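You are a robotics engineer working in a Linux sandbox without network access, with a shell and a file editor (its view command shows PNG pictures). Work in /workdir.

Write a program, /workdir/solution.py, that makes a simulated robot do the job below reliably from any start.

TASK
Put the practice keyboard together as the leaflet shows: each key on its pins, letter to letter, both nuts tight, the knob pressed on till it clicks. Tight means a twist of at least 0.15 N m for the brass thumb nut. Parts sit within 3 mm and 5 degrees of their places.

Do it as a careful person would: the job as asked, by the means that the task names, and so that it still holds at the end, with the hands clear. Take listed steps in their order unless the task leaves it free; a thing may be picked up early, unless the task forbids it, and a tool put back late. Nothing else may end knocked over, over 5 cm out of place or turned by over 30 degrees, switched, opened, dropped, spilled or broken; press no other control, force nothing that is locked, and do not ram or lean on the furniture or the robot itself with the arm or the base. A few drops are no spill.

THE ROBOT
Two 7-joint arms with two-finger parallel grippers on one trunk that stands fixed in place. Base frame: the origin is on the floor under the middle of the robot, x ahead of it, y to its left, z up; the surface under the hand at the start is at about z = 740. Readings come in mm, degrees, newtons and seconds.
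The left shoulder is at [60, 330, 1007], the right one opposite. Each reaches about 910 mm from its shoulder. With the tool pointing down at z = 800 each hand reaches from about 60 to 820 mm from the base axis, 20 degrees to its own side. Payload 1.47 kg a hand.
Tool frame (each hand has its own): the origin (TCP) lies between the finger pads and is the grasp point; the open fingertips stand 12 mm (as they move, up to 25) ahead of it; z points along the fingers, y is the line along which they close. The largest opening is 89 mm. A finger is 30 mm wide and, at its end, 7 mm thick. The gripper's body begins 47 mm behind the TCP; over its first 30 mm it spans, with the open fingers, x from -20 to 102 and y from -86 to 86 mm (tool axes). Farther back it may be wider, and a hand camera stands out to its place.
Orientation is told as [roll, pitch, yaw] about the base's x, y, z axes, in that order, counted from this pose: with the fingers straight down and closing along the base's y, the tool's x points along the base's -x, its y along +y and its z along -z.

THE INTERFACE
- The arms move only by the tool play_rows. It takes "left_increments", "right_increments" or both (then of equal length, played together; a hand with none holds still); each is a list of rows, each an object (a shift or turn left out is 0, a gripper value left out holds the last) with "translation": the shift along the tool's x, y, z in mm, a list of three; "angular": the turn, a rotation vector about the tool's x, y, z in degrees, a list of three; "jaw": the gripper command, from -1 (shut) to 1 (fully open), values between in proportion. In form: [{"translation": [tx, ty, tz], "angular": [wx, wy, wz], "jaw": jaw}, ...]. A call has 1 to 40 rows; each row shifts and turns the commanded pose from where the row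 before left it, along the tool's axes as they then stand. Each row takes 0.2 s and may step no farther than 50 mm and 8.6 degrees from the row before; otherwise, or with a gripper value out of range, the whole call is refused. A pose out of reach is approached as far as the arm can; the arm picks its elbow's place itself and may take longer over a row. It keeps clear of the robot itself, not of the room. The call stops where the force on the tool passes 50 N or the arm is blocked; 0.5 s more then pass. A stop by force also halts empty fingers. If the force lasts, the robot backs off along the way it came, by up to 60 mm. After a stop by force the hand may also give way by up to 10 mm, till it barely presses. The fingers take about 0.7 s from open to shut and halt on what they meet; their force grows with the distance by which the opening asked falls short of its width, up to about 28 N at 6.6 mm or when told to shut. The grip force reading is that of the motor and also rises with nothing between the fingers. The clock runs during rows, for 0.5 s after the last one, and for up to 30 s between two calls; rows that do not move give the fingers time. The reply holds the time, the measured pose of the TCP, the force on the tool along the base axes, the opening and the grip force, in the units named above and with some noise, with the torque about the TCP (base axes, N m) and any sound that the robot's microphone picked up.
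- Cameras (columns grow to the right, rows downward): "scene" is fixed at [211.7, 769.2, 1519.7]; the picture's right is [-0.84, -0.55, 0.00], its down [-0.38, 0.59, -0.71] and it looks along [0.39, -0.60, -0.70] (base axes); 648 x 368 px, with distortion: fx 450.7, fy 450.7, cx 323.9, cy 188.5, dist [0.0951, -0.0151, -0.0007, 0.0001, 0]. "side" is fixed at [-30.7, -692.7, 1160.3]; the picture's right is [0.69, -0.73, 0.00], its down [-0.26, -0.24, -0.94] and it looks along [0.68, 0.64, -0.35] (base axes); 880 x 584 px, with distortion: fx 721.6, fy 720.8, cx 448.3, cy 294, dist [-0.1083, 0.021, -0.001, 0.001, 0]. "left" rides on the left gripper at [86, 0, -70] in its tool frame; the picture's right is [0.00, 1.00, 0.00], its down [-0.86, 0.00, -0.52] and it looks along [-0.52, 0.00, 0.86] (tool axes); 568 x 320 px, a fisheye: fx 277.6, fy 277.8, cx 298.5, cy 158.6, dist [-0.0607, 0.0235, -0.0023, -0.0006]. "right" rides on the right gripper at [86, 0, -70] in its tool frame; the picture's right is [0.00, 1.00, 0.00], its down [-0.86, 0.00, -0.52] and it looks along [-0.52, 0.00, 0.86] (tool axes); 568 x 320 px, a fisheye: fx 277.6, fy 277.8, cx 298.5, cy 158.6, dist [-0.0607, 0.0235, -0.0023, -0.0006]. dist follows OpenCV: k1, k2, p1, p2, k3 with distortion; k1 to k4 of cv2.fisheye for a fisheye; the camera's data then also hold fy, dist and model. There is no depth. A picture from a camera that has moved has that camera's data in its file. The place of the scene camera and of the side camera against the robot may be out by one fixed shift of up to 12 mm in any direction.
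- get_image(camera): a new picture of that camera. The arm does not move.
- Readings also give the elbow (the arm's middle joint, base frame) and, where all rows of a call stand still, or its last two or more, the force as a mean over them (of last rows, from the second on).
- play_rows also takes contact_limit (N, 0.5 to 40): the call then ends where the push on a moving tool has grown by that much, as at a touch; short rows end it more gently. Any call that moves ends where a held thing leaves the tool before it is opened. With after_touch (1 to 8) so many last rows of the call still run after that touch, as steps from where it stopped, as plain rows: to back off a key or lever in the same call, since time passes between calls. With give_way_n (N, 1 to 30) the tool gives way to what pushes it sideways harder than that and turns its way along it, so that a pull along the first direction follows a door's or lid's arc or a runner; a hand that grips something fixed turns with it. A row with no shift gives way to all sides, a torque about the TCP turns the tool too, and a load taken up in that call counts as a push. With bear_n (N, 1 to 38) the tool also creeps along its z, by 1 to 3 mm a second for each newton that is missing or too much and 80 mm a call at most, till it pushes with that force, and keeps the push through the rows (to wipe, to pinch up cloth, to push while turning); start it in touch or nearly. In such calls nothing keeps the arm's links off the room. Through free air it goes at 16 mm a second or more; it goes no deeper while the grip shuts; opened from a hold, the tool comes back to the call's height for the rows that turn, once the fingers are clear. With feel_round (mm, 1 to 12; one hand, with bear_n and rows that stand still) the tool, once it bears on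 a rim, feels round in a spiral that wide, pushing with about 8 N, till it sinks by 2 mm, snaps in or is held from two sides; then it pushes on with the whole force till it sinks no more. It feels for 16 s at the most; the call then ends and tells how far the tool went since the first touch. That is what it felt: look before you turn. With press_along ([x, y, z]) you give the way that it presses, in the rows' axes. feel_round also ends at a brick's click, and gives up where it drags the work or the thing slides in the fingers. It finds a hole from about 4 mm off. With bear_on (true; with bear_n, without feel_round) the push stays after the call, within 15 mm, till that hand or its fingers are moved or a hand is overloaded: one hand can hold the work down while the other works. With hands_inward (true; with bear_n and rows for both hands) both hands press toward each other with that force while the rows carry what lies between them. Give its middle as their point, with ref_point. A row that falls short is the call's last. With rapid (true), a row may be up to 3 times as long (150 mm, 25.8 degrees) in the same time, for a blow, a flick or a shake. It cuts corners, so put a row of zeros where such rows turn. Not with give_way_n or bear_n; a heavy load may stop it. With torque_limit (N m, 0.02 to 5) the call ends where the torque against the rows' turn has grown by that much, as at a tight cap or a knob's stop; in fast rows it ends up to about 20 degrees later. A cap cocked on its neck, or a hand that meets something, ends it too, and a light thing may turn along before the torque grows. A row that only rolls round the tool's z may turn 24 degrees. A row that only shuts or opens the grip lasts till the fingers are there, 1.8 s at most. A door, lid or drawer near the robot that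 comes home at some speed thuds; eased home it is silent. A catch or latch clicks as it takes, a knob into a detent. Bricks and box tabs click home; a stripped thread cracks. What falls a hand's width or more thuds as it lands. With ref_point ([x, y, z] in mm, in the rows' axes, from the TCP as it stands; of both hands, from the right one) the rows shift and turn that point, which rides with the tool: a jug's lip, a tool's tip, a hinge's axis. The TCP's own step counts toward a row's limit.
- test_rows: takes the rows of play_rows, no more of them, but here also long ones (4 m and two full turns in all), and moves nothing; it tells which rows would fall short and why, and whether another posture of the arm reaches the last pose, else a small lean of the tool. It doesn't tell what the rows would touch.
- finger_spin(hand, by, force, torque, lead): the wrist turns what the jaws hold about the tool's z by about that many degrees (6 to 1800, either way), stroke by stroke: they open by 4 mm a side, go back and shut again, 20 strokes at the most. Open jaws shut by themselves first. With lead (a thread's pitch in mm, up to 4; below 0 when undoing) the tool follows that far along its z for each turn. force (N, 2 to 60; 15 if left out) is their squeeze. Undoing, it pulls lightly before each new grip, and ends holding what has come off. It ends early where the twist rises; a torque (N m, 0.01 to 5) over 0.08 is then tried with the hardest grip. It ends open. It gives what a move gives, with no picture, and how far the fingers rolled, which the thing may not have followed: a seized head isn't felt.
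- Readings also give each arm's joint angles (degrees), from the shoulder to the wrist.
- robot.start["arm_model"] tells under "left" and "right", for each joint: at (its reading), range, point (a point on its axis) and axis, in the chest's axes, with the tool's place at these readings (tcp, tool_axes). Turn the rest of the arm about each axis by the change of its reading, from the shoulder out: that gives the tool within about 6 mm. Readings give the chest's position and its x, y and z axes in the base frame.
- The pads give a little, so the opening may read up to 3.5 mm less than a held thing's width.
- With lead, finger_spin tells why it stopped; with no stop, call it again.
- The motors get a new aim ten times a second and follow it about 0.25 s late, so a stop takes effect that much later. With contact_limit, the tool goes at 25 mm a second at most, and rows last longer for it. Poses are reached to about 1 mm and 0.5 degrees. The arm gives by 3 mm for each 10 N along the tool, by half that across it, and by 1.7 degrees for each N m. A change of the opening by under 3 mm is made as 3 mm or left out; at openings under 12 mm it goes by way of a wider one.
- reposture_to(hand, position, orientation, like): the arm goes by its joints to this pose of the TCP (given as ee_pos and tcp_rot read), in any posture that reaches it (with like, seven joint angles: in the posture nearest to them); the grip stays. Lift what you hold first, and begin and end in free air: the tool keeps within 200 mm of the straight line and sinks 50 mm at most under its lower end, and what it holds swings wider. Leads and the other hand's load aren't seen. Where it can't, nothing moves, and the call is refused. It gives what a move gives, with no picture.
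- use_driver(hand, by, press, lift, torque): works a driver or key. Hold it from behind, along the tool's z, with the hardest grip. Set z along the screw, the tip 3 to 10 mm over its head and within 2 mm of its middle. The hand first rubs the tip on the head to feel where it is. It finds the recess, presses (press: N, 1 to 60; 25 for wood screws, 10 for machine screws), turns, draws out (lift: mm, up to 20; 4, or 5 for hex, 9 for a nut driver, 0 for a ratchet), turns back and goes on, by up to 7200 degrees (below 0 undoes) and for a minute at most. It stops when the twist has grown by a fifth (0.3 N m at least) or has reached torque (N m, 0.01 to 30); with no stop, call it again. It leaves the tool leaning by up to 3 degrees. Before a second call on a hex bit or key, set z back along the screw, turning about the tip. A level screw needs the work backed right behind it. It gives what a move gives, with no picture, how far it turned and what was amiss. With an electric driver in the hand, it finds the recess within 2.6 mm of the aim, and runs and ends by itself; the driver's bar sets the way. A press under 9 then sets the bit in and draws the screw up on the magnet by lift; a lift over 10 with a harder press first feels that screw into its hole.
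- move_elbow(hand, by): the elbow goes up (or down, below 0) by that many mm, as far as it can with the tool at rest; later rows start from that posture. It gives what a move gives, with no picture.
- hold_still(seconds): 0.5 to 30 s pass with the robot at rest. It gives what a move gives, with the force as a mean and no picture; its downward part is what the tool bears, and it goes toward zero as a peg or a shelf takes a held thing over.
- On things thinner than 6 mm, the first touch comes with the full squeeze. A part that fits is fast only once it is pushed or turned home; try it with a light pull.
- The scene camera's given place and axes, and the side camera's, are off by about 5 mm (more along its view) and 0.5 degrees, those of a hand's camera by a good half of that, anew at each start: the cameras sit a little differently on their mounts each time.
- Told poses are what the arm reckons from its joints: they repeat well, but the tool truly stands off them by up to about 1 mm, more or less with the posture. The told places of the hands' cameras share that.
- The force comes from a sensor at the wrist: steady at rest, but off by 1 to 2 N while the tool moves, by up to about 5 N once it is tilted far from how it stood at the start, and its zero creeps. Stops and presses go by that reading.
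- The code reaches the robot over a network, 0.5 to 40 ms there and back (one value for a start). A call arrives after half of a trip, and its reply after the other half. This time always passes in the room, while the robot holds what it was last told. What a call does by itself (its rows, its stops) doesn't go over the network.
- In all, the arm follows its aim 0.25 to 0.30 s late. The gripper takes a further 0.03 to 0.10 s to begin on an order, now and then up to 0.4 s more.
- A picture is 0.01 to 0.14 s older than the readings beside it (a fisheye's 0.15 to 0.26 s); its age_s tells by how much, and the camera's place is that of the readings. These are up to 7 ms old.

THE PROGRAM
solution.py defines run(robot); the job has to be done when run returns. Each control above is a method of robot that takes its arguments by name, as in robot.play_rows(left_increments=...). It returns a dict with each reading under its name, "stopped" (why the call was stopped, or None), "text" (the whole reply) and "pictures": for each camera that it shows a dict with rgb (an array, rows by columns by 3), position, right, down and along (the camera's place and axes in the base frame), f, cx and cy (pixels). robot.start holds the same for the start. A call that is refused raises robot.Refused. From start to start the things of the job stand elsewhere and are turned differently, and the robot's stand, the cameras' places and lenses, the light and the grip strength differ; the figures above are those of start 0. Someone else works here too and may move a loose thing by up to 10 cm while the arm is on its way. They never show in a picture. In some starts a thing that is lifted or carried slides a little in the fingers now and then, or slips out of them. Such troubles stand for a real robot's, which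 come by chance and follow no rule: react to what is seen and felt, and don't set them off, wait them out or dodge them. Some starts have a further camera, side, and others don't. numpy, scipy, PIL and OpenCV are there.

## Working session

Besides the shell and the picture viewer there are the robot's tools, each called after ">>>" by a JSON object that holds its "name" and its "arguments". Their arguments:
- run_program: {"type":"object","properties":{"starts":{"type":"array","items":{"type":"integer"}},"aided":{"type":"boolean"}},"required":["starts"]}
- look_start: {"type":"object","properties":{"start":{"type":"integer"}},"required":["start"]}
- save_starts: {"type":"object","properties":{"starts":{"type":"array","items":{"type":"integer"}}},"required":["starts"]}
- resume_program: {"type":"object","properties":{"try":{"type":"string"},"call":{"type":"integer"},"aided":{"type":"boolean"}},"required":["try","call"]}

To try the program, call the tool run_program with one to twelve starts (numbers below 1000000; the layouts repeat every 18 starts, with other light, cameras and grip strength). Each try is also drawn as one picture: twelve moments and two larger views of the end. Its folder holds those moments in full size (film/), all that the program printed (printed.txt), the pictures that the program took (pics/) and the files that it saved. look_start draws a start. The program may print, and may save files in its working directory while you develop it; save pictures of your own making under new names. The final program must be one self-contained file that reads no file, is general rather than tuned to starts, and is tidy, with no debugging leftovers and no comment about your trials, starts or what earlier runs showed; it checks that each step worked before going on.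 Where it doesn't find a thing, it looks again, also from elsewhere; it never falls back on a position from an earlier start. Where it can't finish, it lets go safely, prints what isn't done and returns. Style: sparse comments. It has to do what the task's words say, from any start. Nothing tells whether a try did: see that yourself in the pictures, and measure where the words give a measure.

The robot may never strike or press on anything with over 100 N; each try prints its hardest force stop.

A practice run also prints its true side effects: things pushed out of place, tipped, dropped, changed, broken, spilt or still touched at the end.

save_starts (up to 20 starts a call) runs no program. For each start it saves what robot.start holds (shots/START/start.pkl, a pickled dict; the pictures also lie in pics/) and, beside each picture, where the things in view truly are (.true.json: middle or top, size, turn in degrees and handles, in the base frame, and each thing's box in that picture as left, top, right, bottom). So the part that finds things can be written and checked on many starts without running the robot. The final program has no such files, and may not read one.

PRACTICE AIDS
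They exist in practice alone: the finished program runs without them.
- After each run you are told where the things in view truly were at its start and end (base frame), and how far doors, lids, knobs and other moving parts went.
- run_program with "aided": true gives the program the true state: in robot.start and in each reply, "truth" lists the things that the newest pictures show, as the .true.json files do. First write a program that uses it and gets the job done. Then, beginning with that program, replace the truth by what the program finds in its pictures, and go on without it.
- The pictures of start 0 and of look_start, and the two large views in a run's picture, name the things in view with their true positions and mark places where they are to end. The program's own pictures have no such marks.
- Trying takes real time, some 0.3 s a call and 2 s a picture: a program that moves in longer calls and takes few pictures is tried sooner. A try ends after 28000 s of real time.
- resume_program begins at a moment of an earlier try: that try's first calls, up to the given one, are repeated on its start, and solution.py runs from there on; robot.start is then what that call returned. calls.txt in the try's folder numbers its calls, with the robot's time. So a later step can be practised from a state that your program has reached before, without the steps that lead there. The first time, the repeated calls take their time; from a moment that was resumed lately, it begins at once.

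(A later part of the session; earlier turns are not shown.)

```bash
cd /workdir/dev; cat p1_core.py p2_fit.py
```

```text
"""Puts the practice keyboard together: black keys, white keys, top panel, nuts, knob."""
import contextlib
import itertools
import math

import cv2
import numpy as np
from scipy.spatial import ConvexHull
from scipy.spatial.transform import Rotation

TABLE = 740.0
UP = np.array([0.0, 0.0, 1.0])
DOWN = np.diag([-1.0, 1.0, -1.0])
ARM_SPAN, WRIST_LENGTH, WRIST_OFFSET = 648.9, 246.9, 76.0


class Trouble(Exception):
    """A step did not come out as meant."""


# ---------------------------------------------------------------- poses

def turn(vector):
    return Rotation.from_rotvec(vector, degrees=True).as_matrix()


def turn_of(matrix):
    return Rotation.from_matrix(matrix).as_rotvec(degrees=True)


def frame(position=(0, 0, 0), axes=None):
    pose = np.eye(4)
    pose[:3, 3] = position
    if axes is not None:
        pose[:3, :3] = axes
    return pose


def flat(x, y, z, yaw):
    return frame((x, y, z), turn([0, 0, yaw]))


def tool(position, yaw, lean=(0, 0)):
    return frame(position, turn([lean[0], lean[1], 0]) @ turn([0, 0, yaw]) @ DOWN)


def split(pose):
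    """The yaw and lean that tool() makes this pose from."""
    axis = np.cross(-UP, pose[:3, 2])
    size = np.linalg.norm(axis)
    lean = axis * math.degrees(math.atan2(size, -pose[2, 2])) / max(size, 1e-9)
    level = turn(-lean) @ pose[:3, :3] @ DOWN
    return math.degrees(math.atan2(level[1, 0], level[0, 0])), lean[:2]


def inverse(pose):
    return np.linalg.inv(pose)


def apply(pose, points):
    return np.asarray(points, float) @ pose[:3, :3].T + pose[:3, 3]


def nudged(pose, change):
    return pose @ frame(change[:3], turn(change[3:6]))


def difference(pose, other):
    """The change that nudges one pose into the other."""
    change = inverse(pose) @ other
    return np.r_[change[:3, 3], turn_of(change[:3, :3])]


def within(change, mm, degrees):
    return np.linalg.norm(change[:3]) <= mm and np.linalg.norm(change[3:6]) <= degrees


def shifted(pose, by):
    return frame(by) @ pose


def raised(pose, by):
    return shifted(pose, (0, 0, by))


def backed(pose, by):
    return pose @ frame((0, 0, -by))


def yaw_of(pose):
    return math.degrees(math.atan2(pose[1, 0], pose[0, 0]))


def wrap(angle):
    return (angle + 180.0) % 360.0 - 180.0


def tip_length(opening):
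    return math.sqrt(55.0 ** 2 - ((opening - 17.0) / 2) ** 2) - 29.8


# ---------------------------------------------------------------- cameras

MOUNT = frame((86.0, 0.0, -70.0), turn([0, -31.15, 0]) @ turn([0, 0, 90]))


class View:
    """One picture, with its lens and the pose it was taken from."""

    def __init__(self, picture, hand=None, opening=None, mount=None, tool_pose=None):
        self.rgb = np.asarray(picture["rgb"], np.float32)
        self.focal = np.array([picture["f"], picture.get("fy", picture["f"])], float)
        self.centre = np.array([picture["cx"], picture["cy"]], float)
        self.dist = np.r_[picture.get("dist", ()), np.zeros(5)]
        self.fisheye = picture.get("model") == "fisheye"
        axes = np.stack([picture["right"], picture["down"], picture["along"]], 1)
        self.told = frame(picture["position"], Rotation.from_matrix(axes).as_matrix())
        self.hand, self.opening, self.masks = hand, opening, {}
        self.tool = self.told @ inverse(MOUNT) if tool_pose is None else tool_pose
        self.pose = self.told if mount is None else nudged(self.told, mount)

    def pixels(self, points, pose=None):
        x, y, z = np.moveaxis(apply(inverse(self.pose if pose is None else pose), points), -1, 0)
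        k = self.dist
        if self.fisheye:
            r = np.hypot(x, y) + 1e-9
            t = np.minimum(np.arctan2(r, z), 1.6)
            q = t * t
            scale = t * (1 + q * (k[0] + q * (k[1] + q * (k[2] + q * k[3])))) / r
            u, v = x * scale, y * scale
        else:
            z = np.maximum(z, 1e-3)
            x, y = np.clip(x / z, -1.3, 1.3), np.clip(y / z, -1.3, 1.3)
            q = x * x + y * y
            scale = 1 + q * (k[0] + q * (k[1] + q * k[4]))
            u = x * scale + 2 * k[2] * x * y + k[3] * (q + 2 * x * x)
            v = y * scale + 2 * k[3] * x * y + k[2] * (q + 2 * y * y)
        return np.stack([u, v], -1) * self.focal + self.centre

    def sample(self, pixels, image=None, how=cv2.INTER_LINEAR):
        grid = np.asarray(pixels, np.float32)
        rows = grid.reshape(1, -1, 2) if grid.ndim == 2 else grid
        found = cv2.remap(self.rgb if image is None else image, rows, None, how)
        return found[0] if grid.ndim == 2 else found

    def clear(self, grow=2):
        """Mask of the pixels that show neither the fingers nor the lens's rim."""
        key = (grow, self.pose.tobytes())
        if key not in self.masks:
            v, u = np.ogrid[:self.rgb.shape[0], :self.rgb.shape[1]]
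            mask = (np.hypot(u - self.centre[0], v - self.centre[1]) < 0.98 * self.focal[0]).astype(np.uint8)
            mask[[0, -1]] = mask[:, [0, -1]] = 0
            for side, block in itertools.product((-1, 1), finger_blocks(self.opening)):
                corners = self.pixels(apply(self.tool, block * (1, side, 1)))
                cv2.fillConvexPoly(mask, cv2.convexHull(np.round(corners).astype(np.int32)), 0)
            self.masks[key] = cv2.erode(mask, np.ones((2 * grow + 1,) * 2, np.uint8))
        return self.masks[key]

    def from_above(self, area, z, step, image=None):
        """The plane at height z as a picture whose rows run along x and columns along y."""
        x, y = np.mgrid[area[0]:area[1]:step, area[2]:area[3]:step]
        pixels = self.pixels(np.stack([x, y, np.full(x.shape, float(z))], -1))
        seen = self.sample(pixels, self.clear(4 if self.hand else 1), cv2.INTER_NEAREST) > 0
        return self.sample(pixels, image), seen


def box(xs, ys, zs):
    return np.array(list(itertools.product(xs, ys, zs)), float)


def finger_blocks(opening):
    half, tip = opening / 2, tip_length(opening)
    return [box((-15, 15), (half, half + 7), (tip - 42, tip)),
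            box((-10, 10), (half, half + 13), (tip - 42, tip - 18)),
            np.vstack([box((-15, 15), (half - 1, half + 18), (tip - 40,)),
                       box((-15, 15), (half - 10, half + 55), (tip - 75,))])]


# ---------------------------------------------------------------- arms

class Arm:
    def __init__(self, robot, name):
        self.robot, self.name = robot, name
        self.side = 1 if name == "left" else -1
        self.reply = robot.start
        point = robot.start["arm_model"][name]["point"][1]
        self.shoulder = np.array(robot.start["chest position"]) + point
        self.mount, self.home = np.zeros(6), tool((320, 340 * self.side, 1090), 28 * self.side)
        self.parked, self.clicked, self.balked = False, False, []
        self.resync()

    def call(self, control, **arguments):
        try:
            self.reply = getattr(self.robot, control)(**arguments)
        except self.robot.Refused as refusal:
            raise Trouble(f"{control} was refused: {refusal}")
        sounds = self.reply["text"].partition("heard:")[2].partition("\n")[0]
        self.clicked |= "snap" in sounds or "click" in sounds
        return self.reply["stopped"]

    def read(self, what):
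        return np.array(self.reply[f"{self.name}_{what}"], float)

    @property
    def pose(self):
        axes = Rotation.from_euler("xyz", self.read("tcp_rot"), degrees=True).as_matrix()
        return frame(self.read("ee_pos"), axes @ DOWN)

    @property
    def opening(self):
        return float(self.read("gripper_width"))

    @property
    def load(self):
        return np.r_[self.read("ft_force"), self.read("moment")]

    def resync(self):
        self.aim, self.trust = self.pose, 1
        self.wind = self.winding(self.aim, self.read("joint angles")[6] + 180)

    def bearing(self, position):
        return math.degrees(math.atan2(position[1] - self.shoulder[1], position[0] - self.shoulder[0]))

    def winding(self, pose, near=180):
        """The tool's yaw against the arm's bearing; the last joint allows 5 to 355."""
        bearing = np.arctan2(pose[..., 1, 3] - self.shoulder[1], pose[..., 0, 3] - self.shoulder[0])
        yaw = np.arctan2(-pose[..., 0, 1] - pose[..., 1, 0], pose[..., 1, 1] - pose[..., 0, 0])
        return near + wrap(self.side * np.degrees(yaw - bearing) - near)

    def slack(self, pose):
        """How many mm the arm could still stretch at this pose."""
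        z = pose[..., :3, 2]
        wrist = pose[..., :3, 3] - WRIST_LENGTH * z - self.shoulder
        along = (wrist * z).sum(-1)
        across = np.linalg.norm(wrist - along[..., None] * z, axis=-1)
        return ARM_SPAN - np.hypot(along, across - WRIST_OFFSET)

    def within_reach(self, pose, slack=6):
        """The pose, leant outward as far as the arm needs it."""
        outward = math.radians(self.bearing(pose[:3, 3]))
        more = turn([math.sin(outward), -math.cos(outward), 0])
        pose = pose.copy()
        for _ in range(60):
            if self.slack(pose) >= slack:
                break
            pose[:3, :3] = more @ pose[:3, :3]
        return pose

    def rows(self, poses, step=48.0, angle=8.3):
        rows, last = [], self.aim
        for pose in poses:
            shift = pose[:3, 3] - last[:3, 3]
            spin = turn_of(last[:3, :3].T @ pose[:3, :3])
            count = max(1, math.ceil(np.linalg.norm(shift) / step), math.ceil(np.linalg.norm(spin) / angle))
            for i in range(count):
                axes = last[:3, :3] @ turn(spin * i / count)
                rows.append({"translation": (axes.T @ shift / count).tolist(), "angular": (spin / count).tolist()})
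            last = pose
        return rows

    def play(self, rows, **options):
        return self.call("play_rows", **{self.name + "_increments": rows}, **options)

    def follow(self, poses, step=48.0, opening=None):
        """Moves through free air."""
        rows = self.rows(poses, step)
        if opening is not None:
            rows[0]["jaw"] = jaw_for(opening)
        for first in range(0, len(rows), 40):
            stopped = self.play(rows[first:first + 40])
            if self.hindered():
                self.balk([self.aim] + poses)
            if stopped:
                self.resync()
                raise Trouble(f"the {self.name} arm was stopped: {stopped}")
        self.aim = poses[-1].copy()
        self.wind = self.winding(self.aim, self.read("joint angles")[6] + 180)
        if self.astray():
            self.rest()
            if self.astray():
                self.resync()
                raise Trouble(f"the {self.name} arm fell short")

    def hindered(self):
        return "out of reach" in self.reply["text"] or "leant on" in self.reply["text"]

    def balk(self, poses):
        """Backs away along a path whose end the arm could not get to, and remembers the place."""
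        self.resync()
        self.balked.append((poses[-1][:2, 3], 50))
        here = np.argmin([np.linalg.norm(difference(self.aim, pose)) for pose in poses])
        self.play(self.rows(poses[max(here - 1, 0)::-1][:6])[:40])
        self.resync()
        raise Trouble(f"a place was out of the {self.name} arm's reach")

    def error(self):
        return difference(self.aim, self.pose)

    def astray(self):
        return not within(self.error(), 6, 2)

    def sweep(self, start, goal, wind):
        """Poses from start to goal that turn the wrist the way it can go; also the final winding."""
        end = self.winding(goal, wind)
        if not -6 <= end <= 366:
            end %= 360
        lean, lean_end = split(start)[1], split(goal)[1]
        shift = goal[:3, 3] - start[:3, 3]
        yaw_change = self.side * (end - wind) + self.bearing(goal[:3, 3]) - self.bearing(start[:3, 3])
        count = math.ceil(max(np.linalg.norm(shift) / 45, (abs(yaw_change) + np.linalg.norm(lean_end - lean)) / 7.3))
        poses = []
        for part in np.r_[0.35, 1:count, count - 0.35] / count if count > 1 else []:
            position = start[:3, 3] + shift * part
            yaw = self.bearing(position) + self.side * (wind + (end - wind) * part)
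            poses.append(self.within_reach(tool(position, yaw, lean + (lean_end - lean) * part), 4))
        return poses + [goal], end

    def path(self, goals):
        poses, last, wind = [], self.aim, self.wind
        for goal in goals:
            more, wind = self.sweep(last, goal, wind)
            poses += more
            last = goal
        return poses

    def move(self, *goals, **options):
        self.follow(self.path(goals), **options)

    def settle(self, goal):
        """Moves to a pose nearby and corrects till the readings agree with it."""
        self.move(goal)
        for _ in range(3):
            error = difference(self.pose, goal)
            if within(error * (1, 1, 0.4, 0.5, 0.5, 1), 0.35, 0.17):
                break
            self.follow([nudged(self.aim, 0.85 * error)])

    def touch(self, goal, limit, step):
        """Goes straight to the goal unless it meets something; tells how many mm were left."""
        start, way = self.aim, goal[:3, 3] - self.aim[:3, 3]
        rows = self.rows([goal], max(step, np.linalg.norm(way) / 39))
        if not self.play(rows, contact_limit=limit):
            if self.hindered():
                self.balk([start, goal])
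            self.aim = goal.copy()
            return 0.0
        part = np.clip((self.pose[:3, 3] - start[:3, 3]) @ way / (way @ way), 0, 1)
        self.aim = frame(start[:3, 3] + part * way, start[:3, :3] @ turn(part * turn_of(start[:3, :3].T @ goal[:3, :3])))
        return max(0.01, (1 - part) * float(np.linalg.norm(way)))

    def bear(self, rows, force):
        """Plays rows while pushing along the tool."""
        stopped = self.play(rows, bear_n=force)
        self.resync()
        if stopped:
            raise Trouble(f"the {self.name} arm was stopped: {stopped}")

    def unwind(self):
        """Turns the wrist away from its end stop, if it stands near it."""
        angle = self.read("joint angles")[6]
        if abs(angle) > 160:
            self.follow([frame(self.aim[:3, 3], turn([0, 0, -math.copysign(25, angle) * self.side]) @ self.aim[:3, :3])])

    def lift_elbow(self):
        """Brings an elbow that has swung out to a side back up, clear of what stands round the table."""
        line = self.aim[:3, 3] - WRIST_LENGTH * self.aim[:3, 2] - self.shoulder
        line /= np.linalg.norm(line)
        out = self.read("elbow") - self.shoulder
        out -= (out @ line) * line
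        top = np.linalg.norm(out) * np.linalg.norm(line[:2])
        if out[2] < 0.87 * top and top - out[2] > 10:
            before = (self.pose, self.read("elbow"), self.read("joint angles"))  #dev
            with contextlib.suppress(Trouble):
                self.call("move_elbow", hand=self.name, by=float(top - out[2]))
            log('elbow', round(top - out[2]), before[1], self.read("elbow"), before[2][6], self.read("joint angles")[6], difference(before[0], self.pose), self.reply['stopped'])  #dev
            self.resync()

    def grip(self, opening):
        for _ in range(3):
            if not self.play([{"jaw": jaw_for(opening)}]):
                break
            self.resync()
        return self.opening

    def rest(self):
        """Waits till the arm stands; the commanded pose is the running mean of what the readings then say of it."""
        self.call("hold_still", seconds=0.5)
        if not self.astray():
            self.trust = min(self.trust + 1, 8)
            self.aim = nudged(self.aim, self.error() / self.trust)

    def look(self):
        self.rest()
        picture = self.robot.get_image(camera=self.name)["pictures"][self.name]
        return View(picture, self.name, self.opening, self.mount, self.pose)

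    def eye_on(self, target, distance, yaw, pitch=0.0):
        """The tool pose from which the hand's camera looks at a point."""
        for more in range(0, 90, 5):
            pose = frame(target, turn([0, 0, yaw + self.side * more]) @ turn([0, pitch, 0]) @ DOWN @ MOUNT[:3, :3])
            pose = pose @ frame((0, 0, -distance)) @ inverse(MOUNT)
            if 15 < self.winding(pose) < 270:
                break
        return self.within_reach(pose)


def jaw_for(opening):
    return float(np.clip(opening / 44.5 - 1, -1, 1))


# ---------------------------------------------------------------- fitting outlines to pictures

class Outline:
    """Points on a thing's edges, each with the way out of the thing and the colour step across the edge."""

    def __init__(self):
        self.points, self.tangents, self.outward, self.step = (np.zeros((0, 3)) for _ in range(4))
        self.tags = np.zeros(0, str)

    def add(self, points, tangents, outward, step, tag):
        count = len(points)
        for name, value in (("points", points), ("tangents", tangents), ("outward", outward), ("step", step)):
            setattr(self, name, np.vstack([getattr(self, name), np.broadcast_to(value, (count, 3))]))
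        self.tags = np.r_[self.tags, np.broadcast_to(tag, count)]
        return self

    def line(self, a, b, step, tag="", spacing=4.0, outward=None):
        """Seen from above, the thing lies to the left of the way from a to b."""
        a, b = np.array(a, float), np.array(b, float)
        length = np.linalg.norm(b - a)
        along = (b - a) / length
        count = max(1, round(length / spacing))
        inset = min(1.0, length / 4)
        places = inset + (np.arange(count) + 0.5) / count * (length - 2 * inset)
        outward = np.cross(along, UP) if outward is None else outward
        return self.add(a + places[:, None] * along, along, outward, step, tag)

    def ring(self, centre, radius, step, tag="", count=16):
        angles = np.arange(count) * 2 * np.pi / count
        outward = np.stack([np.cos(angles), np.sin(angles), 0 * angles], 1)
        return self.add(np.array(centre) + radius * outward, np.cross(UP, outward), outward, step, tag)

    def loop(self, corners, z, step, tag="", spacing=4.0):
        for a, b in zip(corners, corners[1:] + corners[:1]):
            if math.dist(a, b) > 1:
                self.line((*a, z), (*b, z), step, tag, spacing)
        return self

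    def join(self, other, shift=0.0):
        return self.add(other.points + shift, other.tangents, other.outward, other.step, other.tags)

    def moved(self, pose):
        axes = pose[:3, :3].T
        return Outline().add(apply(pose, self.points), self.tangents @ axes, self.outward @ axes, self.step, self.tags)

    def only(self, keep):
        part = Outline()
        for name in vars(self):
            setattr(part, name, getattr(self, name)[keep])
        return part


def find_edges(view, camera, pose, outline, reach, clear):
    """Looks across each projected point, up to reach pixels, for the expected colour step."""
    pixels = view.pixels(apply(pose, outline.points), camera)
    along = view.pixels(apply(pose, outline.points + 0.2 * outline.tangents), camera) - pixels
    out = view.pixels(apply(pose, outline.points + 0.2 * outline.outward), camera) - pixels
    along /= np.linalg.norm(along, axis=1, keepdims=True) + 1e-9
    normal = along[:, ::-1] * (1, -1)
    normal *= np.where((normal * out).sum(1) < 0, -1, 1)[:, None]
    offsets = np.arange(-reach - 1.25, reach + 1.26, 0.25)
    grid = pixels[:, None] + offsets[None, :, None] * normal[:, None]
    colour = sum(view.sample(grid + side * along[:, None], how=cv2.INTER_CUBIC) for side in (-0.7, 0, 0.7)) / 3
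    level = (colour * outline.step[:, None]).sum(2)
    drop = level[:, :-8] - level[:, 8:]
    offsets = offsets[4:-4]
    peaks = (drop[:, 1:-1] >= drop[:, :-2]) & (drop[:, 1:-1] > drop[:, 2:])
    merit = np.where(peaks, drop[:, 1:-1] * (1 - 0.35 * (offsets[1:-1] / reach) ** 2), 0)
    best = merit.argmax(1) + 1
    row = np.arange(len(best))
    before, top, after = drop[row, best - 1], drop[row, best], drop[row, best + 1]
    offset = offsets[best] + 0.125 * np.clip((before - after) / np.minimum(before - 2 * top + after, -1e-6), -1, 1)
    found = pixels + offset[:, None] * normal
    seen = view.sample(pixels, clear, cv2.INTER_NEAREST) > 0
    strong = seen & (merit.max(1) > 7) & (view.sample(found, clear, cv2.INTER_NEAREST) > 0)
    return found, normal, strong, seen


class Fit:
    """Adjusts numbers so that outlines fall on edges; layout(numbers) gives (camera, pose) for each shot."""

    def __init__(self, shots, layout, spread, reaches, start=None):
        spread = np.array(spread, float)
        masks = [view.clear() for view, _ in shots]
        x = np.zeros(len(spread)) if start is None else np.array(start, float)

        def misses(numbers):
            return np.concatenate([((view.pixels(apply(pose, outline.points), camera) - found) * normal).sum(1)
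                                   for (view, outline), (camera, pose), (found, normal, _, _)
                                   in zip(shots, layout(numbers), edges)])

        for reach in reaches:
            edges = [find_edges(view, camera, pose, outline, reach, mask)
                     for (view, outline), (camera, pose), mask in zip(shots, layout(x), masks)]
            strong = np.concatenate([edge[2] for edge in edges])
            miss = misses(x)
            slope = np.stack([(misses(x + 0.01 * unit) - miss) / 0.01 for unit in np.eye(len(x))], 1)
            change = np.zeros(len(x))
            for scale in np.geomspace(reach, max(0.3, reach / 7), 6):
                weight = strong / (1 + ((miss + slope @ change) / scale) ** 2) ** 2 / max(0.35, reach / 5) ** 2
                stiffness = slope.T @ (weight[:, None] * slope) + np.diag(spread ** -2.0)
                change = -np.linalg.solve(stiffness, slope.T @ (weight * miss) + x / spread ** 2)
            x = x + change
        self.x = x
        self.miss = misses(x)
        self.seen = np.concatenate([edge[3] for edge in edges])
        self.strong, self.good = strong, strong & (np.abs(self.miss) < 0.8)
        self.tags = np.concatenate([outline.tags for _, outline in shots])
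        self.doubt = np.sqrt(np.diag(np.linalg.inv(stiffness)))

    def share(self, *tags):
        chosen = self.seen & (np.isin(self.tags, tags) if tags else True)
        return self.good[chosen].sum() / max(chosen.sum(), 1)

    def count(self, *tags):
        return int((self.good & (np.isin(self.tags, tags) if tags else True)).sum())


def fit_pose(views, outline, pose, spread, reaches):
    """The pose of a thing; spread tells how far each of its six numbers may be out."""
    fit = Fit([(view, outline) for view in views], lambda x: [(view.pose, nudged(pose, x)) for view in views],
              spread, reaches)
    fit.pose = nudged(pose, fit.x)
    return fit


# ---------------------------------------------------------------- the keyboard's base
# Its frame: x from the low keys to the high ones, y toward the back, z up from the table.

PITCH, LOW_C_X = 23.5, -60.0
DOT_Y, WHITE_PIN_Y, BLACK_PIN_Y, REAR_PIN_Y = -83.0, -52.0, -10.0, 64.0
FLOOR_Z, FELT_Z, SEAT_Z, DECK_Z = 20.0, 21.4, 22.0, 39.5
BASE_X, BASE_Y, WELL_X, WELL_Y = (-149.7, 147.3), (-93.0, 89.0), (-72.5, 117.0), (-76.0, 77.0)
NOTES = ("low C", "D", "E", "F", "G", "A", "B", "high C")
DOT_COLOURS = ((205, 40, 35), (235, 135, 40), (225, 205, 50), (50, 165, 70), (50, 175, 220), (150, 105, 215),
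               (235, 150, 200), (205, 40, 35))
BRIGHT = np.array([0.3, 0.59, 0.11])
REDDER = np.array([0.7, 0.0, -0.7])


def base_outline(felts):
    outline = Outline()
    for i in range(8):
        outline.ring((LOW_C_X + i * PITCH, DOT_Y, FLOOR_Z), 7.1, (0.65, 0.5, -0.2), "dot")
    for i in range(7):
        y = -66.45 + 6.48 * i
        outline.line((-137, y - 1.5, DECK_Z), (-88, y - 1.5, DECK_Z), -BRIGHT, "slot", 10)
        outline.line((-88, y + 1.5, DECK_Z), (-137, y + 1.5, DECK_Z), -BRIGHT, "slot", 10)
    if felts:
        for y in (WHITE_PIN_Y, BLACK_PIN_Y, REAR_PIN_Y):
            outline.line((-50, y - 8.15, FELT_Z), (100, y - 8.15, FELT_Z), REDDER, "felt", 8)
        for y in (WHITE_PIN_Y, BLACK_PIN_Y):
            outline.line((100, y + 8.15, FELT_Z), (-50, y + 8.15, FELT_Z), REDDER, "felt", 8)
    return outline


def spot_base(view):
    """A rough pose of the base from its row of coloured dots, or None."""
    area, step = (330, 800, -400, 500), 1.5
    picture, seen = view.from_above(area, TABLE + FLOOR_Z, step)
    red, green, blue = np.moveaxis(np.log(picture + 20), -1, 0)
    rim = np.zeros((17, 17), np.float32)
    cv2.circle(rim, (8, 8), 7, 1)
    around = lambda image: cv2.filter2D(image, -1, rim / rim.sum())
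    within = lambda image: cv2.GaussianBlur(image, (0, 0), 2)
    warm = np.log(picture[..., 0] + picture[..., 1] + 30)
    dot = np.clip(within(warm) - around(warm), -0.3, 0.6) * np.clip(around(blue - red) * 3, 0, 1) * seen
    tint = np.clip(within(blue - green), -0.5, 0.5) * np.clip(dot, 0, None)
    best = (2.2, None)
    for yaw in np.arange(-135, -44.9, 1.5):
        along = turn([0, 0, yaw])[:2, 0] * PITCH / step
        total = 0
        for i, sign in enumerate((0, -1, -1, -1, 0, 1, 1, 0)):
            rows, columns = (i - 3.5) * along
            move = np.float32([[1, 0, -columns], [0, 1, -rows]])
            total = total + cv2.warpAffine((dot + sign * tint).astype(np.float32), move, dot.shape[::-1])
        row, column = np.unravel_index(total.argmax(), total.shape)
        if total[row, column] > best[0]:
            middle = flat(area[0] + row * step, area[2] + column * step, TABLE, yaw)
            best = (total[row, column], middle @ frame((-LOW_C_X - 3.5 * PITCH, -DOT_Y, 0)))
    return best[1]


def locate_base(view, felts=True):
    """The base as one picture shows it, whether or not that camera is calibrated."""
    pose = spot_base(view)
    if pose is None:
        return None
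    outline = base_outline(felts)
    pose = fit_pose([view], outline.only(outline.tags != "slot"), pose, (6, 6, 6, 0.3, 0.3, 2), (5, 4, 3, 2)).pose
    fit = fit_pose([view], outline, pose, (3, 3, 3, 0.3, 0.3, 1), (2, 1.5, 1.5))
    return fit if fit.count("dot") > 60 and fit.share() > 0.55 else None


def calibrate(views, fits):
    """A hand camera's offset on its mount and the base's pose, from views of the base at several yaws."""
    first = fits[0].pose
    base = flat(first[0, 3], first[1, 3], TABLE, yaw_of(first))
    place = lambda x: base @ flat(x[6], x[7], x[8], x[9])
    marks = box((-60, 105), (-83, 64), (20,))
    spread = np.array([4, 4, 5, 0.4, 0.4, 0.4, 20, 20, 0.3, 5])

    def apart(x):
        gaps = [apply(inverse(nudged(view.told, x)) @ place(x), marks) - apply(inverse(view.pose) @ fit.pose, marks)
                for view, fit in zip(views, fits)]
        return np.r_[np.ravel(gaps) / 0.5, x / spread]

    x = np.zeros(10)
    for _ in range(3):
        miss = apart(x)
        slope = np.stack([(apart(x + 0.01 * unit) - miss) / 0.01 for unit in np.eye(10)], 1)
        x = x - np.linalg.lstsq(slope, miss, rcond=None)[0]
    wobble = np.tile([0.1, 0.1, 0.15], len(views))
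    layout = lambda x: [(shifted(nudged(view.told, x), x[10 + 3 * i:13 + 3 * i]), place(x))
                        for i, view in enumerate(views)]
    fit = Fit([(view, base_outline(True)) for view in views], layout, np.r_[spread, wobble], (2, 1.5, 1.5),
              np.r_[x, 0 * wobble])
    fit.mount, fit.pose = fit.x[:6], place(fit.x)
    return fit
```

```bash
cd /workdir/dev; cat p3_parts.py
```

```text
# ---------------------------------------------------------------- the loose parts
# A key's frame has the base's y, so that it only moves along x and z to its seat.

def slab(xs, ys, zs, top_xs=None, top_ys=None):
    ring = lambda x, y, z: np.array([(x[0], y[0], z), (x[1], y[0], z), (x[1], y[1], z), (x[0], y[1], z)], float)
    return ring(xs, ys, zs[0]), ring(top_xs or xs, top_ys or ys, zs[1])


def drum(radii, zs):
    angles = np.arange(24) * np.pi / 12
    return tuple(np.stack([r * np.cos(angles), r * np.sin(angles), 0 * angles + z], 1) for r, z in zip(radii, zs))


class Shape:
    """A part as convex pieces, with the colour step at its rim and the marks on its top."""

    def __init__(self, name, pieces, step=None, marks=None):
        self.name, self.pieces, self.marks, self.step = name, pieces, marks or Outline(), step
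        self.upright, self.angle, self.roll = self, 0, np.eye(4)
        self.corners = np.vstack([np.vstack(piece) for piece in pieces])
        self.low, self.high = self.corners.min(0), self.corners.max(0)
        self.middle = (self.low + self.high) / 2
        self.faces = [np.unique(ConvexHull(np.vstack(piece)).equations.round(6), axis=0) for piece in pieces]
        self.edges = Outline()
        for lower, upper in pieces:
            for a, b in [*zip(lower, np.roll(lower, 1, 0)), *zip(upper, np.roll(upper, 1, 0)), *zip(lower, upper)]:
                spacing = 1.5 if 8 < math.dist(a[:2], b[:2]) < 15 else 3.5
                self.edges.line(a, b, BRIGHT if step is None else step, "rim", spacing, outward=UP)

    def blocks(self, eye, points, before=np.inf):
        """Which sight lines from the eye through the points meet the part."""
        hit = np.zeros(len(points), bool)
        for faces in self.faces:
            closing = (points - eye) @ faces[:, :3].T
            when = -(faces[:, :3] @ eye + faces[:, 3]) / np.where(np.abs(closing) < 1e-9, 1e-9, closing)
            enter = np.where(closing < 0, when, 0).max(1)
            hit |= (enter < np.where(closing >= 0, when, np.inf).min(1)) & (enter < before)
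        return hit

    def outline(self, view, pose):
        eye = apply(inverse(pose), view.pose[:3, 3])
        points = self.edges.points
        side = np.cross(self.edges.tangents, points - eye)
        side /= np.linalg.norm(side, axis=1, keepdims=True) + 1e-9
        plus, minus = self.blocks(eye, points + 0.05 * side), self.blocks(eye, points - 0.05 * side)
        shown = (plus != minus) & (self.step is not None)
        rim = self.edges.only(shown)
        rim.outward = np.where(plus[:, None], -side, side)[shown]
        return rim.join(self.marks.only(~self.blocks(eye, self.marks.points, 0.995)))


KEY_FRONT, KEY_NOTCH, KEY_REAR, KEY_TOP, KEY_DOT_Y = -74.0, -26.0, 76.0, 16.0, -57.5
SLOT_EDGES = LOW_C_X - PITCH / 2 + np.r_[np.arange(5) * 3 * PITCH / 5, (3 + np.arange(8) * 4 / 7) * PITCH, 8 * PITCH]
SLOT_X = (SLOT_EDGES[:-1] + SLOT_EDGES[1:]) / 2
WHITE_SLOTS, BLACK_SLOTS = (0, 2, 4, 5, 7, 9, 11, 12), (1, 3, 6, 8, 10)


def white_key(index):
    slot, centre = WHITE_SLOTS[index], LOW_C_X + index * PITCH
    tail = (SLOT_EDGES[slot] - centre + 0.5, SLOT_EDGES[slot + 1] - centre - 0.5)
    tint = np.array(DOT_COLOURS[index]) - 235.0
    marks = Outline().ring((0, KEY_DOT_Y, KEY_TOP), 8.6, tint / np.abs(tint).sum(), "dot", 24)
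    marks.ring((SLOT_X[slot] - centre, REAR_PIN_Y, KEY_TOP), 2.5, -BRIGHT, "hole", 8)
    right = [(11.25, KEY_FRONT), (11.25, KEY_NOTCH), (tail[1], KEY_NOTCH), (tail[1], KEY_REAR)]
    left = [(tail[0], KEY_REAR), (tail[0], KEY_NOTCH), (-11.25, KEY_NOTCH), (-11.25, KEY_FRONT)]
    marks.loop(right + left, KEY_TOP, (0.1, 0.3, 0.6), "rim", 3.0)
    return Shape(NOTES[index], [slab((-11.25, 11.25), (KEY_FRONT, KEY_NOTCH), (0, KEY_TOP)),
                                slab(tail, (KEY_NOTCH - 1, KEY_REAR), (0, KEY_TOP))], marks=marks)


def panel_marks():
    marks = Outline().loop([(-110, -4), (110, -4), (110, 4), (-110, 4)], 12, (0.6, 0.4, 0), "stripe")
    for x in (-136, 136):
        marks.ring((x, 0, 12), 3.3, (0, -0.4, -0.6), "hole", 10)
    return marks


def black_marks():
    marks = Outline().ring((0, REAR_PIN_Y, KEY_TOP), 2.5, -BRIGHT, "hole", 12)
    return marks.line((-5, -20.5, 27), (5, -20.5, 27), -REDDER, "end", 1.2).line(
        (5.5, 75.6, KEY_TOP), (-5.5, 75.6, KEY_TOP), -REDDER, "end", 1.2)


WHITE_KEYS = [white_key(index) for index in range(8)]
BLACK_KEY = Shape("black key", [slab((-5.75, 5.75), (-24.5, 75.6), (0, KEY_TOP)),
                                slab((-5.75, 5.75), (-24.5, 37.5), (KEY_TOP, 27), (-5, 5), (-20.5, 37.5))],
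                  (-0.5, -0.3, -0.3), black_marks())
PANEL = Shape("top panel", [slab((-150, 150), (-25, 25), (0, 12))], -REDDER, panel_marks())
GOLD_RIM, GOLD_TOP = (0.4, 0.3, -1.0), (0.4, 0.6, -0.7)
NUT = Shape("nut", [drum((10.9, 11.85), (2.4, 11.5)), drum((11.85, 10.15), (11.5, 16))], GOLD_RIM,
            Outline().ring((0, 0, 16), 10.15, GOLD_TOP, "top", 24))
KNOB = Shape("knob", [drum((11.1, 11.8), (0.8, 10.6)), drum((11.8, 10.6), (10.6, 18))], GOLD_RIM,
             Outline().ring((0, 0, 18), 10.6, GOLD_TOP, "top", 24))


def is_round(shape):
    return shape.upright in (NUT, KNOB)


def spins(shape):
    return is_round(shape) and shape.angle != 90


def tumbled(shape, angle):
    """A part as it comes to rest when rolled over by about this angle."""
    marks = shape.marks.only(np.isin(shape.marks.tags, ("dot", "stripe")))
    pieces = shape.pieces + [drum((8.7, 8.7), (0, 2.4))] * (shape is NUT)
    if shape in WHITE_KEYS:
        for x, y in ((0, WHITE_PIN_Y), (shape.pieces[1][0][:, 0].mean(), REAR_PIN_Y)):
            marks.ring((x, y, 0), 2.5, -BRIGHT, "hole", 8)
    if is_round(shape):
        marks.ring((0, 0, 0), 3.3, -BRIGHT, "hole", 12)
    axes = turn([angle, 0, 0] if shape is PANEL else [0, angle, 0])
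    faces = ConvexHull(np.vstack([ring for piece in pieces for ring in piece]) @ axes.T).equations
    face = max(faces[faces[:, 2] < -0.98], key=lambda face: face @ np.r_[axes @ shape.middle, 1])
    axes = turn(np.degrees(np.cross(face[:3], -UP))) @ axes
    roll = frame((-axes[0] @ shape.middle, 0, -face[3]), axes)
    rolled = Shape(shape.name, [tuple(apply(roll, ring) for ring in piece) for piece in pieces],
                   -REDDER if shape.step is None else shape.step, marks.moved(roll))
    rolled.upright, rolled.angle, rolled.roll = shape, angle, roll
    return rolled


TUMBLED = {shape: [tumbled(shape, angle) for angle in ((180,) if shape is PANEL else (90, 180) if is_round(shape) else (90, -90, 180))]
           for shape in (*WHITE_KEYS, BLACK_KEY, PANEL, NUT, KNOB)}


class Part:
    def __init__(self, shape, pose, merit=1.0):
        self.shape, self.pose, self.merit = shape, pose, merit

    @property
    def centre(self):
        return apply(self.pose, self.shape.middle)

    def hides(self, view, points):
        local = inverse(self.pose)
        return self.shape.blocks(apply(local, view.pose[:3, 3]), apply(local, points), 0.99)

    def distance(self, points):
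        """How far points lie beside the part, seen from above."""
        corners = apply(self.pose, self.shape.corners)[:, :2].astype(np.float32)
        middle, size, angle = cv2.minAreaRect(corners)
        local = (np.asarray(points)[..., :2] - middle) @ turn([0, 0, angle])[:2, :2]
        return np.linalg.norm(np.maximum(np.abs(local) - np.array(size) / 2, 0), axis=-1)


def fit_shape(views, shape, pose, spread, reaches):
    """Like fit_pose, but turning about the part's middle and with its rim as each view sees it."""
    middle = frame(shape.middle)
    place = lambda x: nudged(pose @ middle, x) @ inverse(middle)
    spread = np.r_[spread, [0.5] * 2 * (len(views) - 1)]
    layout = lambda x: [(shifted(view.pose, (*x[4 + 2 * i:6 + 2 * i], 0)) if i else view.pose, place(x))
                        for i, view in enumerate(views)]
    fit = None
    for stage in reaches:
        now = pose if fit is None else place(fit.x)
        fit = Fit([(view, shape.outline(view, now)) for view in views], layout, spread, stage, fit and fit.x)
    fit.pose = place(fit.x)
    return fit


# ---------------------------------------------------------------- finding parts on the table

PALE, DARK, GOLD, BLUE = range(4)
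UNSEEN = 9.0


def ramp(values, low, high):
    return np.clip((values - low) / (high - low), 0, 1)


def classify(view):
    """For each pixel, how pale, dark, golden, blue or wooden it is, judged against the table top."""
    if not hasattr(view, "classes"):
        soft = cv2.GaussianBlur(view.rgb, (0, 0), 0.8)
        warmth = np.log((soft[..., 0] + 12) / (soft[..., 2] + 12))
        light = (soft @ BRIGHT).astype(np.float32)
        likely = (view.clear(6) > 0) & (warmth > 0.2) & (warmth < 1.1) & (soft[..., 1] > 0.65 * soft[..., 0]) & (light > 60)
        usual = np.median(warmth[likely]) if likely.sum() > 2000 else 0.55
        weight = (likely & (np.abs(warmth - usual) < 0.25)).astype(np.float32) + 1e-5
        spread = lambda image: cv2.blur(cv2.blur(image, (31, 31)), (31, 31))
        shine = light / np.maximum(spread(light * weight) / spread(weight), 50)
        grey = ramp(warmth, 0.7 * usual, 0.35 * usual)
        blue = ramp(warmth, -0.35, -0.6) * ramp(soft[..., 2] - soft[..., 0], 12, 22)
        dark = np.maximum(ramp(shine, 0.55, 0.4), grey * ramp(shine, 0.75, 0.6)) * (1 - blue)
        gold = ramp(warmth, usual + 0.35, usual + 0.7) * (1 - dark) * (soft[..., 1] > 0.55 * soft[..., 0])
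        pale = grey * ramp(shine, 0.65, 0.85) * (1 - blue)
        wood = np.clip(1 - pale - dark - gold - blue, 0, 1) * (soft[..., 1] > 0.6 * soft[..., 0])
        view.classes = np.dstack([pale, dark, gold, blue]).astype(np.float32), wood.astype(np.float32)
        view.cold = ramp(warmth, 0.8 * usual, 0.4 * usual).astype(np.float32)
    return view.classes


def sharpness(view, points):
    """How well a view shows the table at these points."""
    ray = view.pose[:3, 3] - points
    distance = np.linalg.norm(ray, axis=-1)
    return (view.focal[0] / distance) ** 2 * np.maximum(ray[..., 2] / distance, 0) ** 3


class Chart:
    """What several views together show on the table, seen from above."""
    corner, step, size = np.array([160.0, -620.0]), 2.0, (440, 730)

    def __init__(self, views, level=0.0):
        x, y = np.mgrid[:self.size[0], :self.size[1]] * self.step + self.corner[:, None, None]
        self.points = points = np.stack([x, y, np.full(x.shape, TABLE + level + 14)], -1)
        total, self.cover, self.bare = 0, 0, False
        for view in views:
            pixels, ground, clear = view.pixels(points), view.pixels(points - 14 * UP), view.clear(4)
            sharp = sharpness(view, points).astype(np.float32)
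            weight = sharp * view.sample(pixels, clear, cv2.INTER_NEAREST)
            kinds, wood = classify(view)
            total = total + weight[..., None] * view.sample(pixels, kinds)
            self.cover = self.cover + weight
            self.bare = self.bare | (view.sample(ground, wood * clear) > 0.6) & (sharp > 0.01)
        self.classes = total / (self.cover[..., None] + 1e-3)

    def clear_off(self, part):
        covered = part.distance(self.points) < 3
        self.classes[covered], self.bare = 0, self.bare | covered

    @classmethod
    def cells(cls, points):
        return (np.asarray(points)[..., :2] - cls.corner) / cls.step

    @classmethod
    def index(cls, points):
        cells = np.round(cls.cells(points)).astype(np.int32)
        return tuple(np.clip(cells[..., i], 0, cls.size[i] - 1) for i in (0, 1))

    def bars(self, kind, length, width, rim, least):
        """Places where a bar of this kind stands out from what lies round it: (score, x, y, direction)."""
        image = np.ascontiguousarray(self.classes[..., kind])
        half = int((length / 2 + rim) / self.step) + 2
        row, column = np.mgrid[-half:half + 1, -half:half + 1] * self.step
        best, heading = np.full(image.shape, -1.0, np.float32), np.zeros(image.shape)
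        for angle in np.arange(0, 180, 450 / length) if length > width else [0]:
            c, s = math.cos(math.radians(angle)), math.sin(math.radians(angle))
            along, across = np.abs(row * c + column * s), np.abs(column * c - row * s)
            inside = ramp(along - length / 2, 1, -1) * ramp(across - width / 2, 1, -1)
            beside = (along < length / 2) * (np.abs(across - width / 2 - rim) < 3)
            beyond = (across < width / 2) * (np.abs(along - length / 2 - rim / 2) < 3)
            kernel = inside / inside.sum() - 0.7 * beside / beside.sum() - 0.3 * beyond / beyond.sum()
            score = cv2.filter2D(image, -1, kernel.astype(np.float32), borderType=cv2.BORDER_CONSTANT)
            heading[score > best] = angle
            best = np.maximum(best, score)
        on_table = cv2.blur(self.bare.astype(np.float32), (half + 15,) * 2) > 0.25
        rows, columns = np.nonzero(on_table & (best > least) & (best >= cv2.dilate(best, np.ones((11, 11), np.uint8))))
        return sorted(((best[r, c], *(self.corner + self.step * np.array([r, c])), heading[r, c]) for r, c in zip(rows, columns)), reverse=True)


def best_views(views, pose, shape, count=3, least=0.02):
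    """The views that show most of a part most sharply."""
    points = apply(pose, shape.edges.points[::5])
    merits = []
    for view in views:
        shown = view.sample(view.pixels(points), view.clear(), cv2.INTER_NEAREST).mean()
        merits.append(shown ** 2 * sharpness(view, points).mean() * (shown > 0.4))
    return [views[i] for i in np.argsort(merits)[::-1][:count] if merits[i] > max(least, 0.12 * max(merits))]


def circle(centre, radius, count=16):
    return Outline().ring(centre, radius, BRIGHT, count=count).points


def carry(poses, points):
    """The points as each of a stack of poses carries them."""
    return np.einsum("nij,pj->npi", poses[:, :3, :3], points) + poses[:, None, :3, 3]


def hue_of(colours):
    level = np.log(np.asarray(colours, float) + 25)
    return level - level.mean(-1, keepdims=True)


def dot_gaps(views, poses):
    """For a white key at each pose: how far the colour where its dot would be lies from each note's."""
    spots = np.vstack([circle((0, KEY_DOT_Y, KEY_TOP), 6.3, 12), circle((0, -39, KEY_TOP), 6, 6)])
    hues, gaps = hue_of(DOT_COLOURS), np.full((len(poses), 8), np.nan)
    for view in views:
        pixels = view.pixels(carry(poses, spots))
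        shown = (view.sample(pixels, view.clear(), cv2.INTER_NEAREST) > 0).mean(1) > 0.9
        shown &= sharpness(view, carry(poses, spots[:1])[:, 0]) > 0.06
        seen = hue_of(view.sample(pixels))
        white = seen[:, 12:].mean(1, keepdims=True)
        seen = seen[:, :12] - white
        strength = np.clip(seen.mean(1) @ hues.T / (hues ** 2).sum(1), 0.4, 1.4)
        apart = np.linalg.norm(seen[:, :, None] - strength[:, None, :, None] * hues, axis=-1).mean(1)
        gap = apart / (strength * np.linalg.norm(hues, axis=1)) + 2 * np.maximum(np.linalg.norm(white, axis=-1) - 0.15, 0)
        gaps = np.fmin(gaps, np.where(shown[:, None], gap, np.nan))
    return np.nan_to_num(gaps, nan=UNSEEN)


def hole_contrast(view, pose):
    """How much darker or warmer than its top a black key is where its hole should be."""
    line = box((-0.7, 0.7), REAR_PIN_Y + np.array([-1.5, 0, 1.5, -8, -6.5, 6.5, 8]), (KEY_TOP,))
    colours = np.log(view.sample(view.pixels(apply(pose, line))).reshape(2, 7, 3).mean(0) + 8)
    gaps = np.array([colours[around].mean(0) - colours[:3] for around in ([3, 4], [5, 6])])
    return np.maximum((gaps @ BRIGHT).min(0), (gaps @ -REDDER).min(0)).max()


def cold_top(view, pose):
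    """How much colder in colour the top of a black key is than what shows beside and beyond it."""
    classify(view)
    cold = lambda points: view.sample(view.pixels(apply(pose, points)), view.cold).mean()
    top = np.vstack([box((-3.5, 0, 3.5), np.linspace(-17, 35, 8), (27,)), box((-4, 4), (52, 58, 70), (KEY_TOP,))])
    ends = lambda out: np.vstack([box((-3, 0, 3), (-20.5 - out,), (27,)), box((-3, 0, 3), (75.6 + out,), (KEY_TOP,))])
    return (cold(top) - min(cold(top + (side, 0, 0)) for side in (-12, 12)) + cold(ends(-1.8)) - cold(ends(1.8))) / 2


def face_doubt(view, pose, shape):
    """How badly a nut's or knob's upper face suits the way it is thought to lie: plain, mottled or with a hole."""
    middle, rim = (np.log(view.sample(view.pixels(apply(pose, circle((0, 0, shape.upright.high[2]), radius)))) @ BRIGHT + 8)
                   for radius in (1.5, 6))
    hole, mottle = ramp(np.percentile(rim, 25) - middle.mean(), 0.15, 0.4), np.ptp(np.percentile(np.r_[middle, rim], (10, 90)))
    return {0: max(hole, 0.4 * ramp(mottle, 0.2, 0.6)), 90: max(0.5 * hole, ramp(mottle, 0.18, 0.08)), 180: 1 - hole}[shape.angle]


ROUGH, ROUGH_REACH = (5, 6, 0.3, 0.01, 0.01, 3), ((5, 4), (3, 2, 1.5))


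def merit_of(part):
    return part.merit


def count_of(shape, parts):
    return sum(part.shape.upright is shape for part in parts)


def lying(shape, x, y, yaw):
    return flat(x, y, TABLE, yaw) @ frame(-shape.middle * (1, 1, 0))


def rated(views, shape, pose, reaches=ROUGH_REACH, known=False):
    """The part as fitted to the views that show it best, with a merit; a known white key need not show its dot."""
    near = best_views(views, pose, shape)
    if not near:
        return Part(shape, pose, 0.0)
    fit = fit_shape(near, shape, pose, ROUGH, reaches)
    merit = np.mean((fit.strong / (1 + (fit.miss / 0.9) ** 4))[fit.seen]) if fit.seen.any() else 0.0
    if shape in WHITE_KEYS:
        gap = dot_gaps(views, fit.pose[None])[0, WHITE_KEYS.index(shape)]
        merit -= 0.1 if known and gap == UNSEEN else 0.6 * np.clip(gap - 0.3, 0, 1)
    if shape is BLACK_KEY:
        merit += np.mean([0.25 * ramp(hole_contrast(view, fit.pose), 0.1, 0.5) + 0.25 * ramp(cold_top(view, fit.pose), 0.1, 0.9)
                          for view in near]) - 0.25
    if is_round(shape):
        merit -= 0.4 * np.median([face_doubt(view, fit.pose, shape) for view in near])
    return Part(shape, fit.pose, merit - 0.15 * bool(shape.angle))


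def refound(view, shape, pose, turnable=True):
    """The part in a close view, wherever near this pose it lies."""
    if is_round(shape):
        rounds = [[(x, y, 0) for x, y in ((0, 0), (5, 0), (-5, 0), (0, 5), (0, -5))]]
    else:
        rounds = [[(0, along, 0) for along in (0, 6, -6, 13, -13)], list(itertools.product((-6, 0, 6), (-7, 7), (-7, 0, 7)))]
    middle, best = frame(shape.middle), Part(shape, pose, 0.0)
    for starts in rounds:
        if best.merit < 0.75:
            starts = [flat(*((along, side) if shape.upright is PANEL else (side, along)), 0, yaw) for side, along, yaw in starts]
            best = max([best] + [rated([view], shape, pose @ middle @ start @ inverse(middle), ((8, 5), (3, 2, 1.5)), True)
                                 for start in starts], key=merit_of)
    if shape is BLACK_KEY and turnable and best.merit < 0.7:
        other = refound(view, shape, lying(shape, *best.centre[:2], yaw_of(best.pose) + 180), False)
        return other if other.merit > best.merit + 0.15 else best
    return best


def polished(views, part):
    """The best match near a first one that may have caught on a shadow."""
    for _ in range(2):
        if part.merit < 0.8:
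            x, y = part.centre[:2]
            poses = [lying(part.shape, x, y, yaw_of(part.pose) + yaw) @ frame((side, along, 0))
                     for yaw in (-5, 5, 175, 185) for side in (-3, 3) for along in (-4, 4)]
            part = max([part] + [rated(views, part.shape, pose) for pose in poses], key=merit_of)
    return part


def tumbled_at(views, shape, x, y, yaw):
    """The best match here for a part that has fallen over."""
    found = []
    for way in TUMBLED[shape]:
        if is_round(way):
            x, y = rated(views, way, lying(way, x, y, yaw)).centre[:2]
            found += [rated(views, way, lying(way, x, y, yaw + more)) for more in range(0, 360, 360 if spins(way) else 15)]
        else:
            found.append(polished(views, rated(views, way, lying(way, x, y, yaw))))
    return max(found, key=merit_of)


def recognised(view, part):
    """The part as a close view shows it, whichever way up it lies."""
    seen, shape = refound(view, part.shape, part.pose), part.shape.upright
    if seen.merit < 0.75:
        x, y = (seen if seen.merit > 0.2 else part).centre[:2]
        yaw = yaw_of(part.pose)
        others = [tumbled_at([view], shape, x, y, yaw)]
        if part.shape is not shape:
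            others += [refound(view, shape, lying(shape, x, y, yaw + more)) for more in (0, 180)]
        other = max(others, key=merit_of)
        if other.merit > seen.merit + 0.1 * (other.shape is not seen.shape):
            return other
    return seen


def white_key_at(views, x, y, heading):
    found = []
    for yaw in (heading - 90, heading + 90):
        pose = lying(WHITE_KEYS[1], x, y, yaw)
        tries = np.array([pose @ frame((dx, dy, 0)) for dx in range(-8, 9, 2) for dy in range(-20, 21, 2)])
        gaps = dot_gaps(views, tries)
        for index in np.argsort(gaps.min(0))[:3]:
            if gaps[:, index].min() < 0.6:
                found.append(rated(views, WHITE_KEYS[index], tries[gaps[:, index].argmin()]))
    return found


def guess_parts(views, chart, wanted):
    guesses = []
    if wanted & set(WHITE_KEYS):
        for _, x, y, heading in chart.bars(PALE, 150, 13, 15, 0.35)[:24]:
            guesses += white_key_at(views, x, y, heading)
    if BLACK_KEY in wanted:
        for score, x, y, heading in chart.bars(DARK, 98, 10, 16, 0.3)[:12]:
            best = max((rated(views, BLACK_KEY, lying(BLACK_KEY, x, y, heading + way) @ frame((0, along, 0)))
                        for way in (-90, 90) for along in (-6, 6)), key=merit_of)
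            guesses.append(polished(views, best) if score > 0.6 else best)
    if wanted & {NUT, KNOB}:
        for _, x, y, _ in chart.bars(GOLD, 18, 18, 14, 0.25)[:8]:
            guesses += [rated(views, shape, lying(shape, x, y, 0)) for shape in (NUT, KNOB)]
    if PANEL in wanted:
        for _, x, y, heading in chart.bars(BLUE, 296, 46, 8, 0.35)[:3]:
            guesses.append(rated(views, PANEL, lying(PANEL, x, y, heading)))
    return guesses


def guess_tumbled(views, chart, shape):
    bar = ((GOLD, 18, 18, 14) if is_round(shape) else (BLUE, 296, 46, 8) if shape is PANEL
           else (DARK, 98, 18, 16) if shape is BLACK_KEY else (PALE, 150, 15, 15))
    guesses = [tumbled_at(views, shape, x, y, heading + 90 * (shape is not PANEL)) for _, x, y, heading in chart.bars(*bar, 0.25)[:5]]
    return [part for part in guesses if on_table(chart, part)]


def on_table(chart, part):
    low, high = part.shape.low - 16, part.shape.high + 16
    around = Outline().loop([low[:2], (high[0], low[1]), high[:2], (low[0], high[1])], 0, BRIGHT).points
    return chart.bare[chart.index(apply(part.pose, around))].mean() > (0.3 if part.merit > 0.75 else 0.55)


def strays_on(base, fitted, views):
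    """Nuts and knobs that lie loose on the keyboard."""
    found = []
    for level in (DECK_Z - 0.5, DECK_Z + 12):
        chart = Chart(views, level)
        chart.bare = base.distance(chart.points) < 20
        for (_, x, y, _), shape in itertools.product(chart.bars(GOLD, 18, 18, 14, 0.25)[:5], (NUT, KNOB)):
            part = rated(views, shape, raised(lying(shape, x, y, 0), level))
            if part.merit > 0.68 and all(other.distance(part.centre) > 8 for other in fitted if is_round(other.shape)):
                found.append(part)
    return found


def find_parts(views, chart, stock, earlier):
    """Matches for upright parts in stock; what was found earlier stands if it is now out of sight."""
    guesses = [part for part in guess_parts(views, chart, {shape for shape in stock if stock[shape]}) if on_table(chart, part)]
    return guesses + [rated(views, part.shape, part.pose, known=True) if best_views(views, part.pose, part.shape, least=0.25) else part
                      for part in earlier]


def choose_parts(guesses, stock, base):
    """The best of the guesses, so many of each shape, and no two in one place."""
    parts = []
    for part in sorted(guesses, key=merit_of, reverse=True):
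        shape = part.shape
        inside = apply(part.pose, shape.middle + np.linspace(-0.4, 0.4, 9)[:, None] * (shape.high - shape.low) * (0, 1, 0))
        if (part.merit > (0.4 if is_round(shape) else 0.5) and count_of(shape.upright, parts) < stock[shape.upright]
                and all((other.distance(inside) > 0).mean() > 0.6 for other in parts + [base] * bool(part.pose[2, 3] < TABLE + 20))):
            parts.append(part)
    return parts
```

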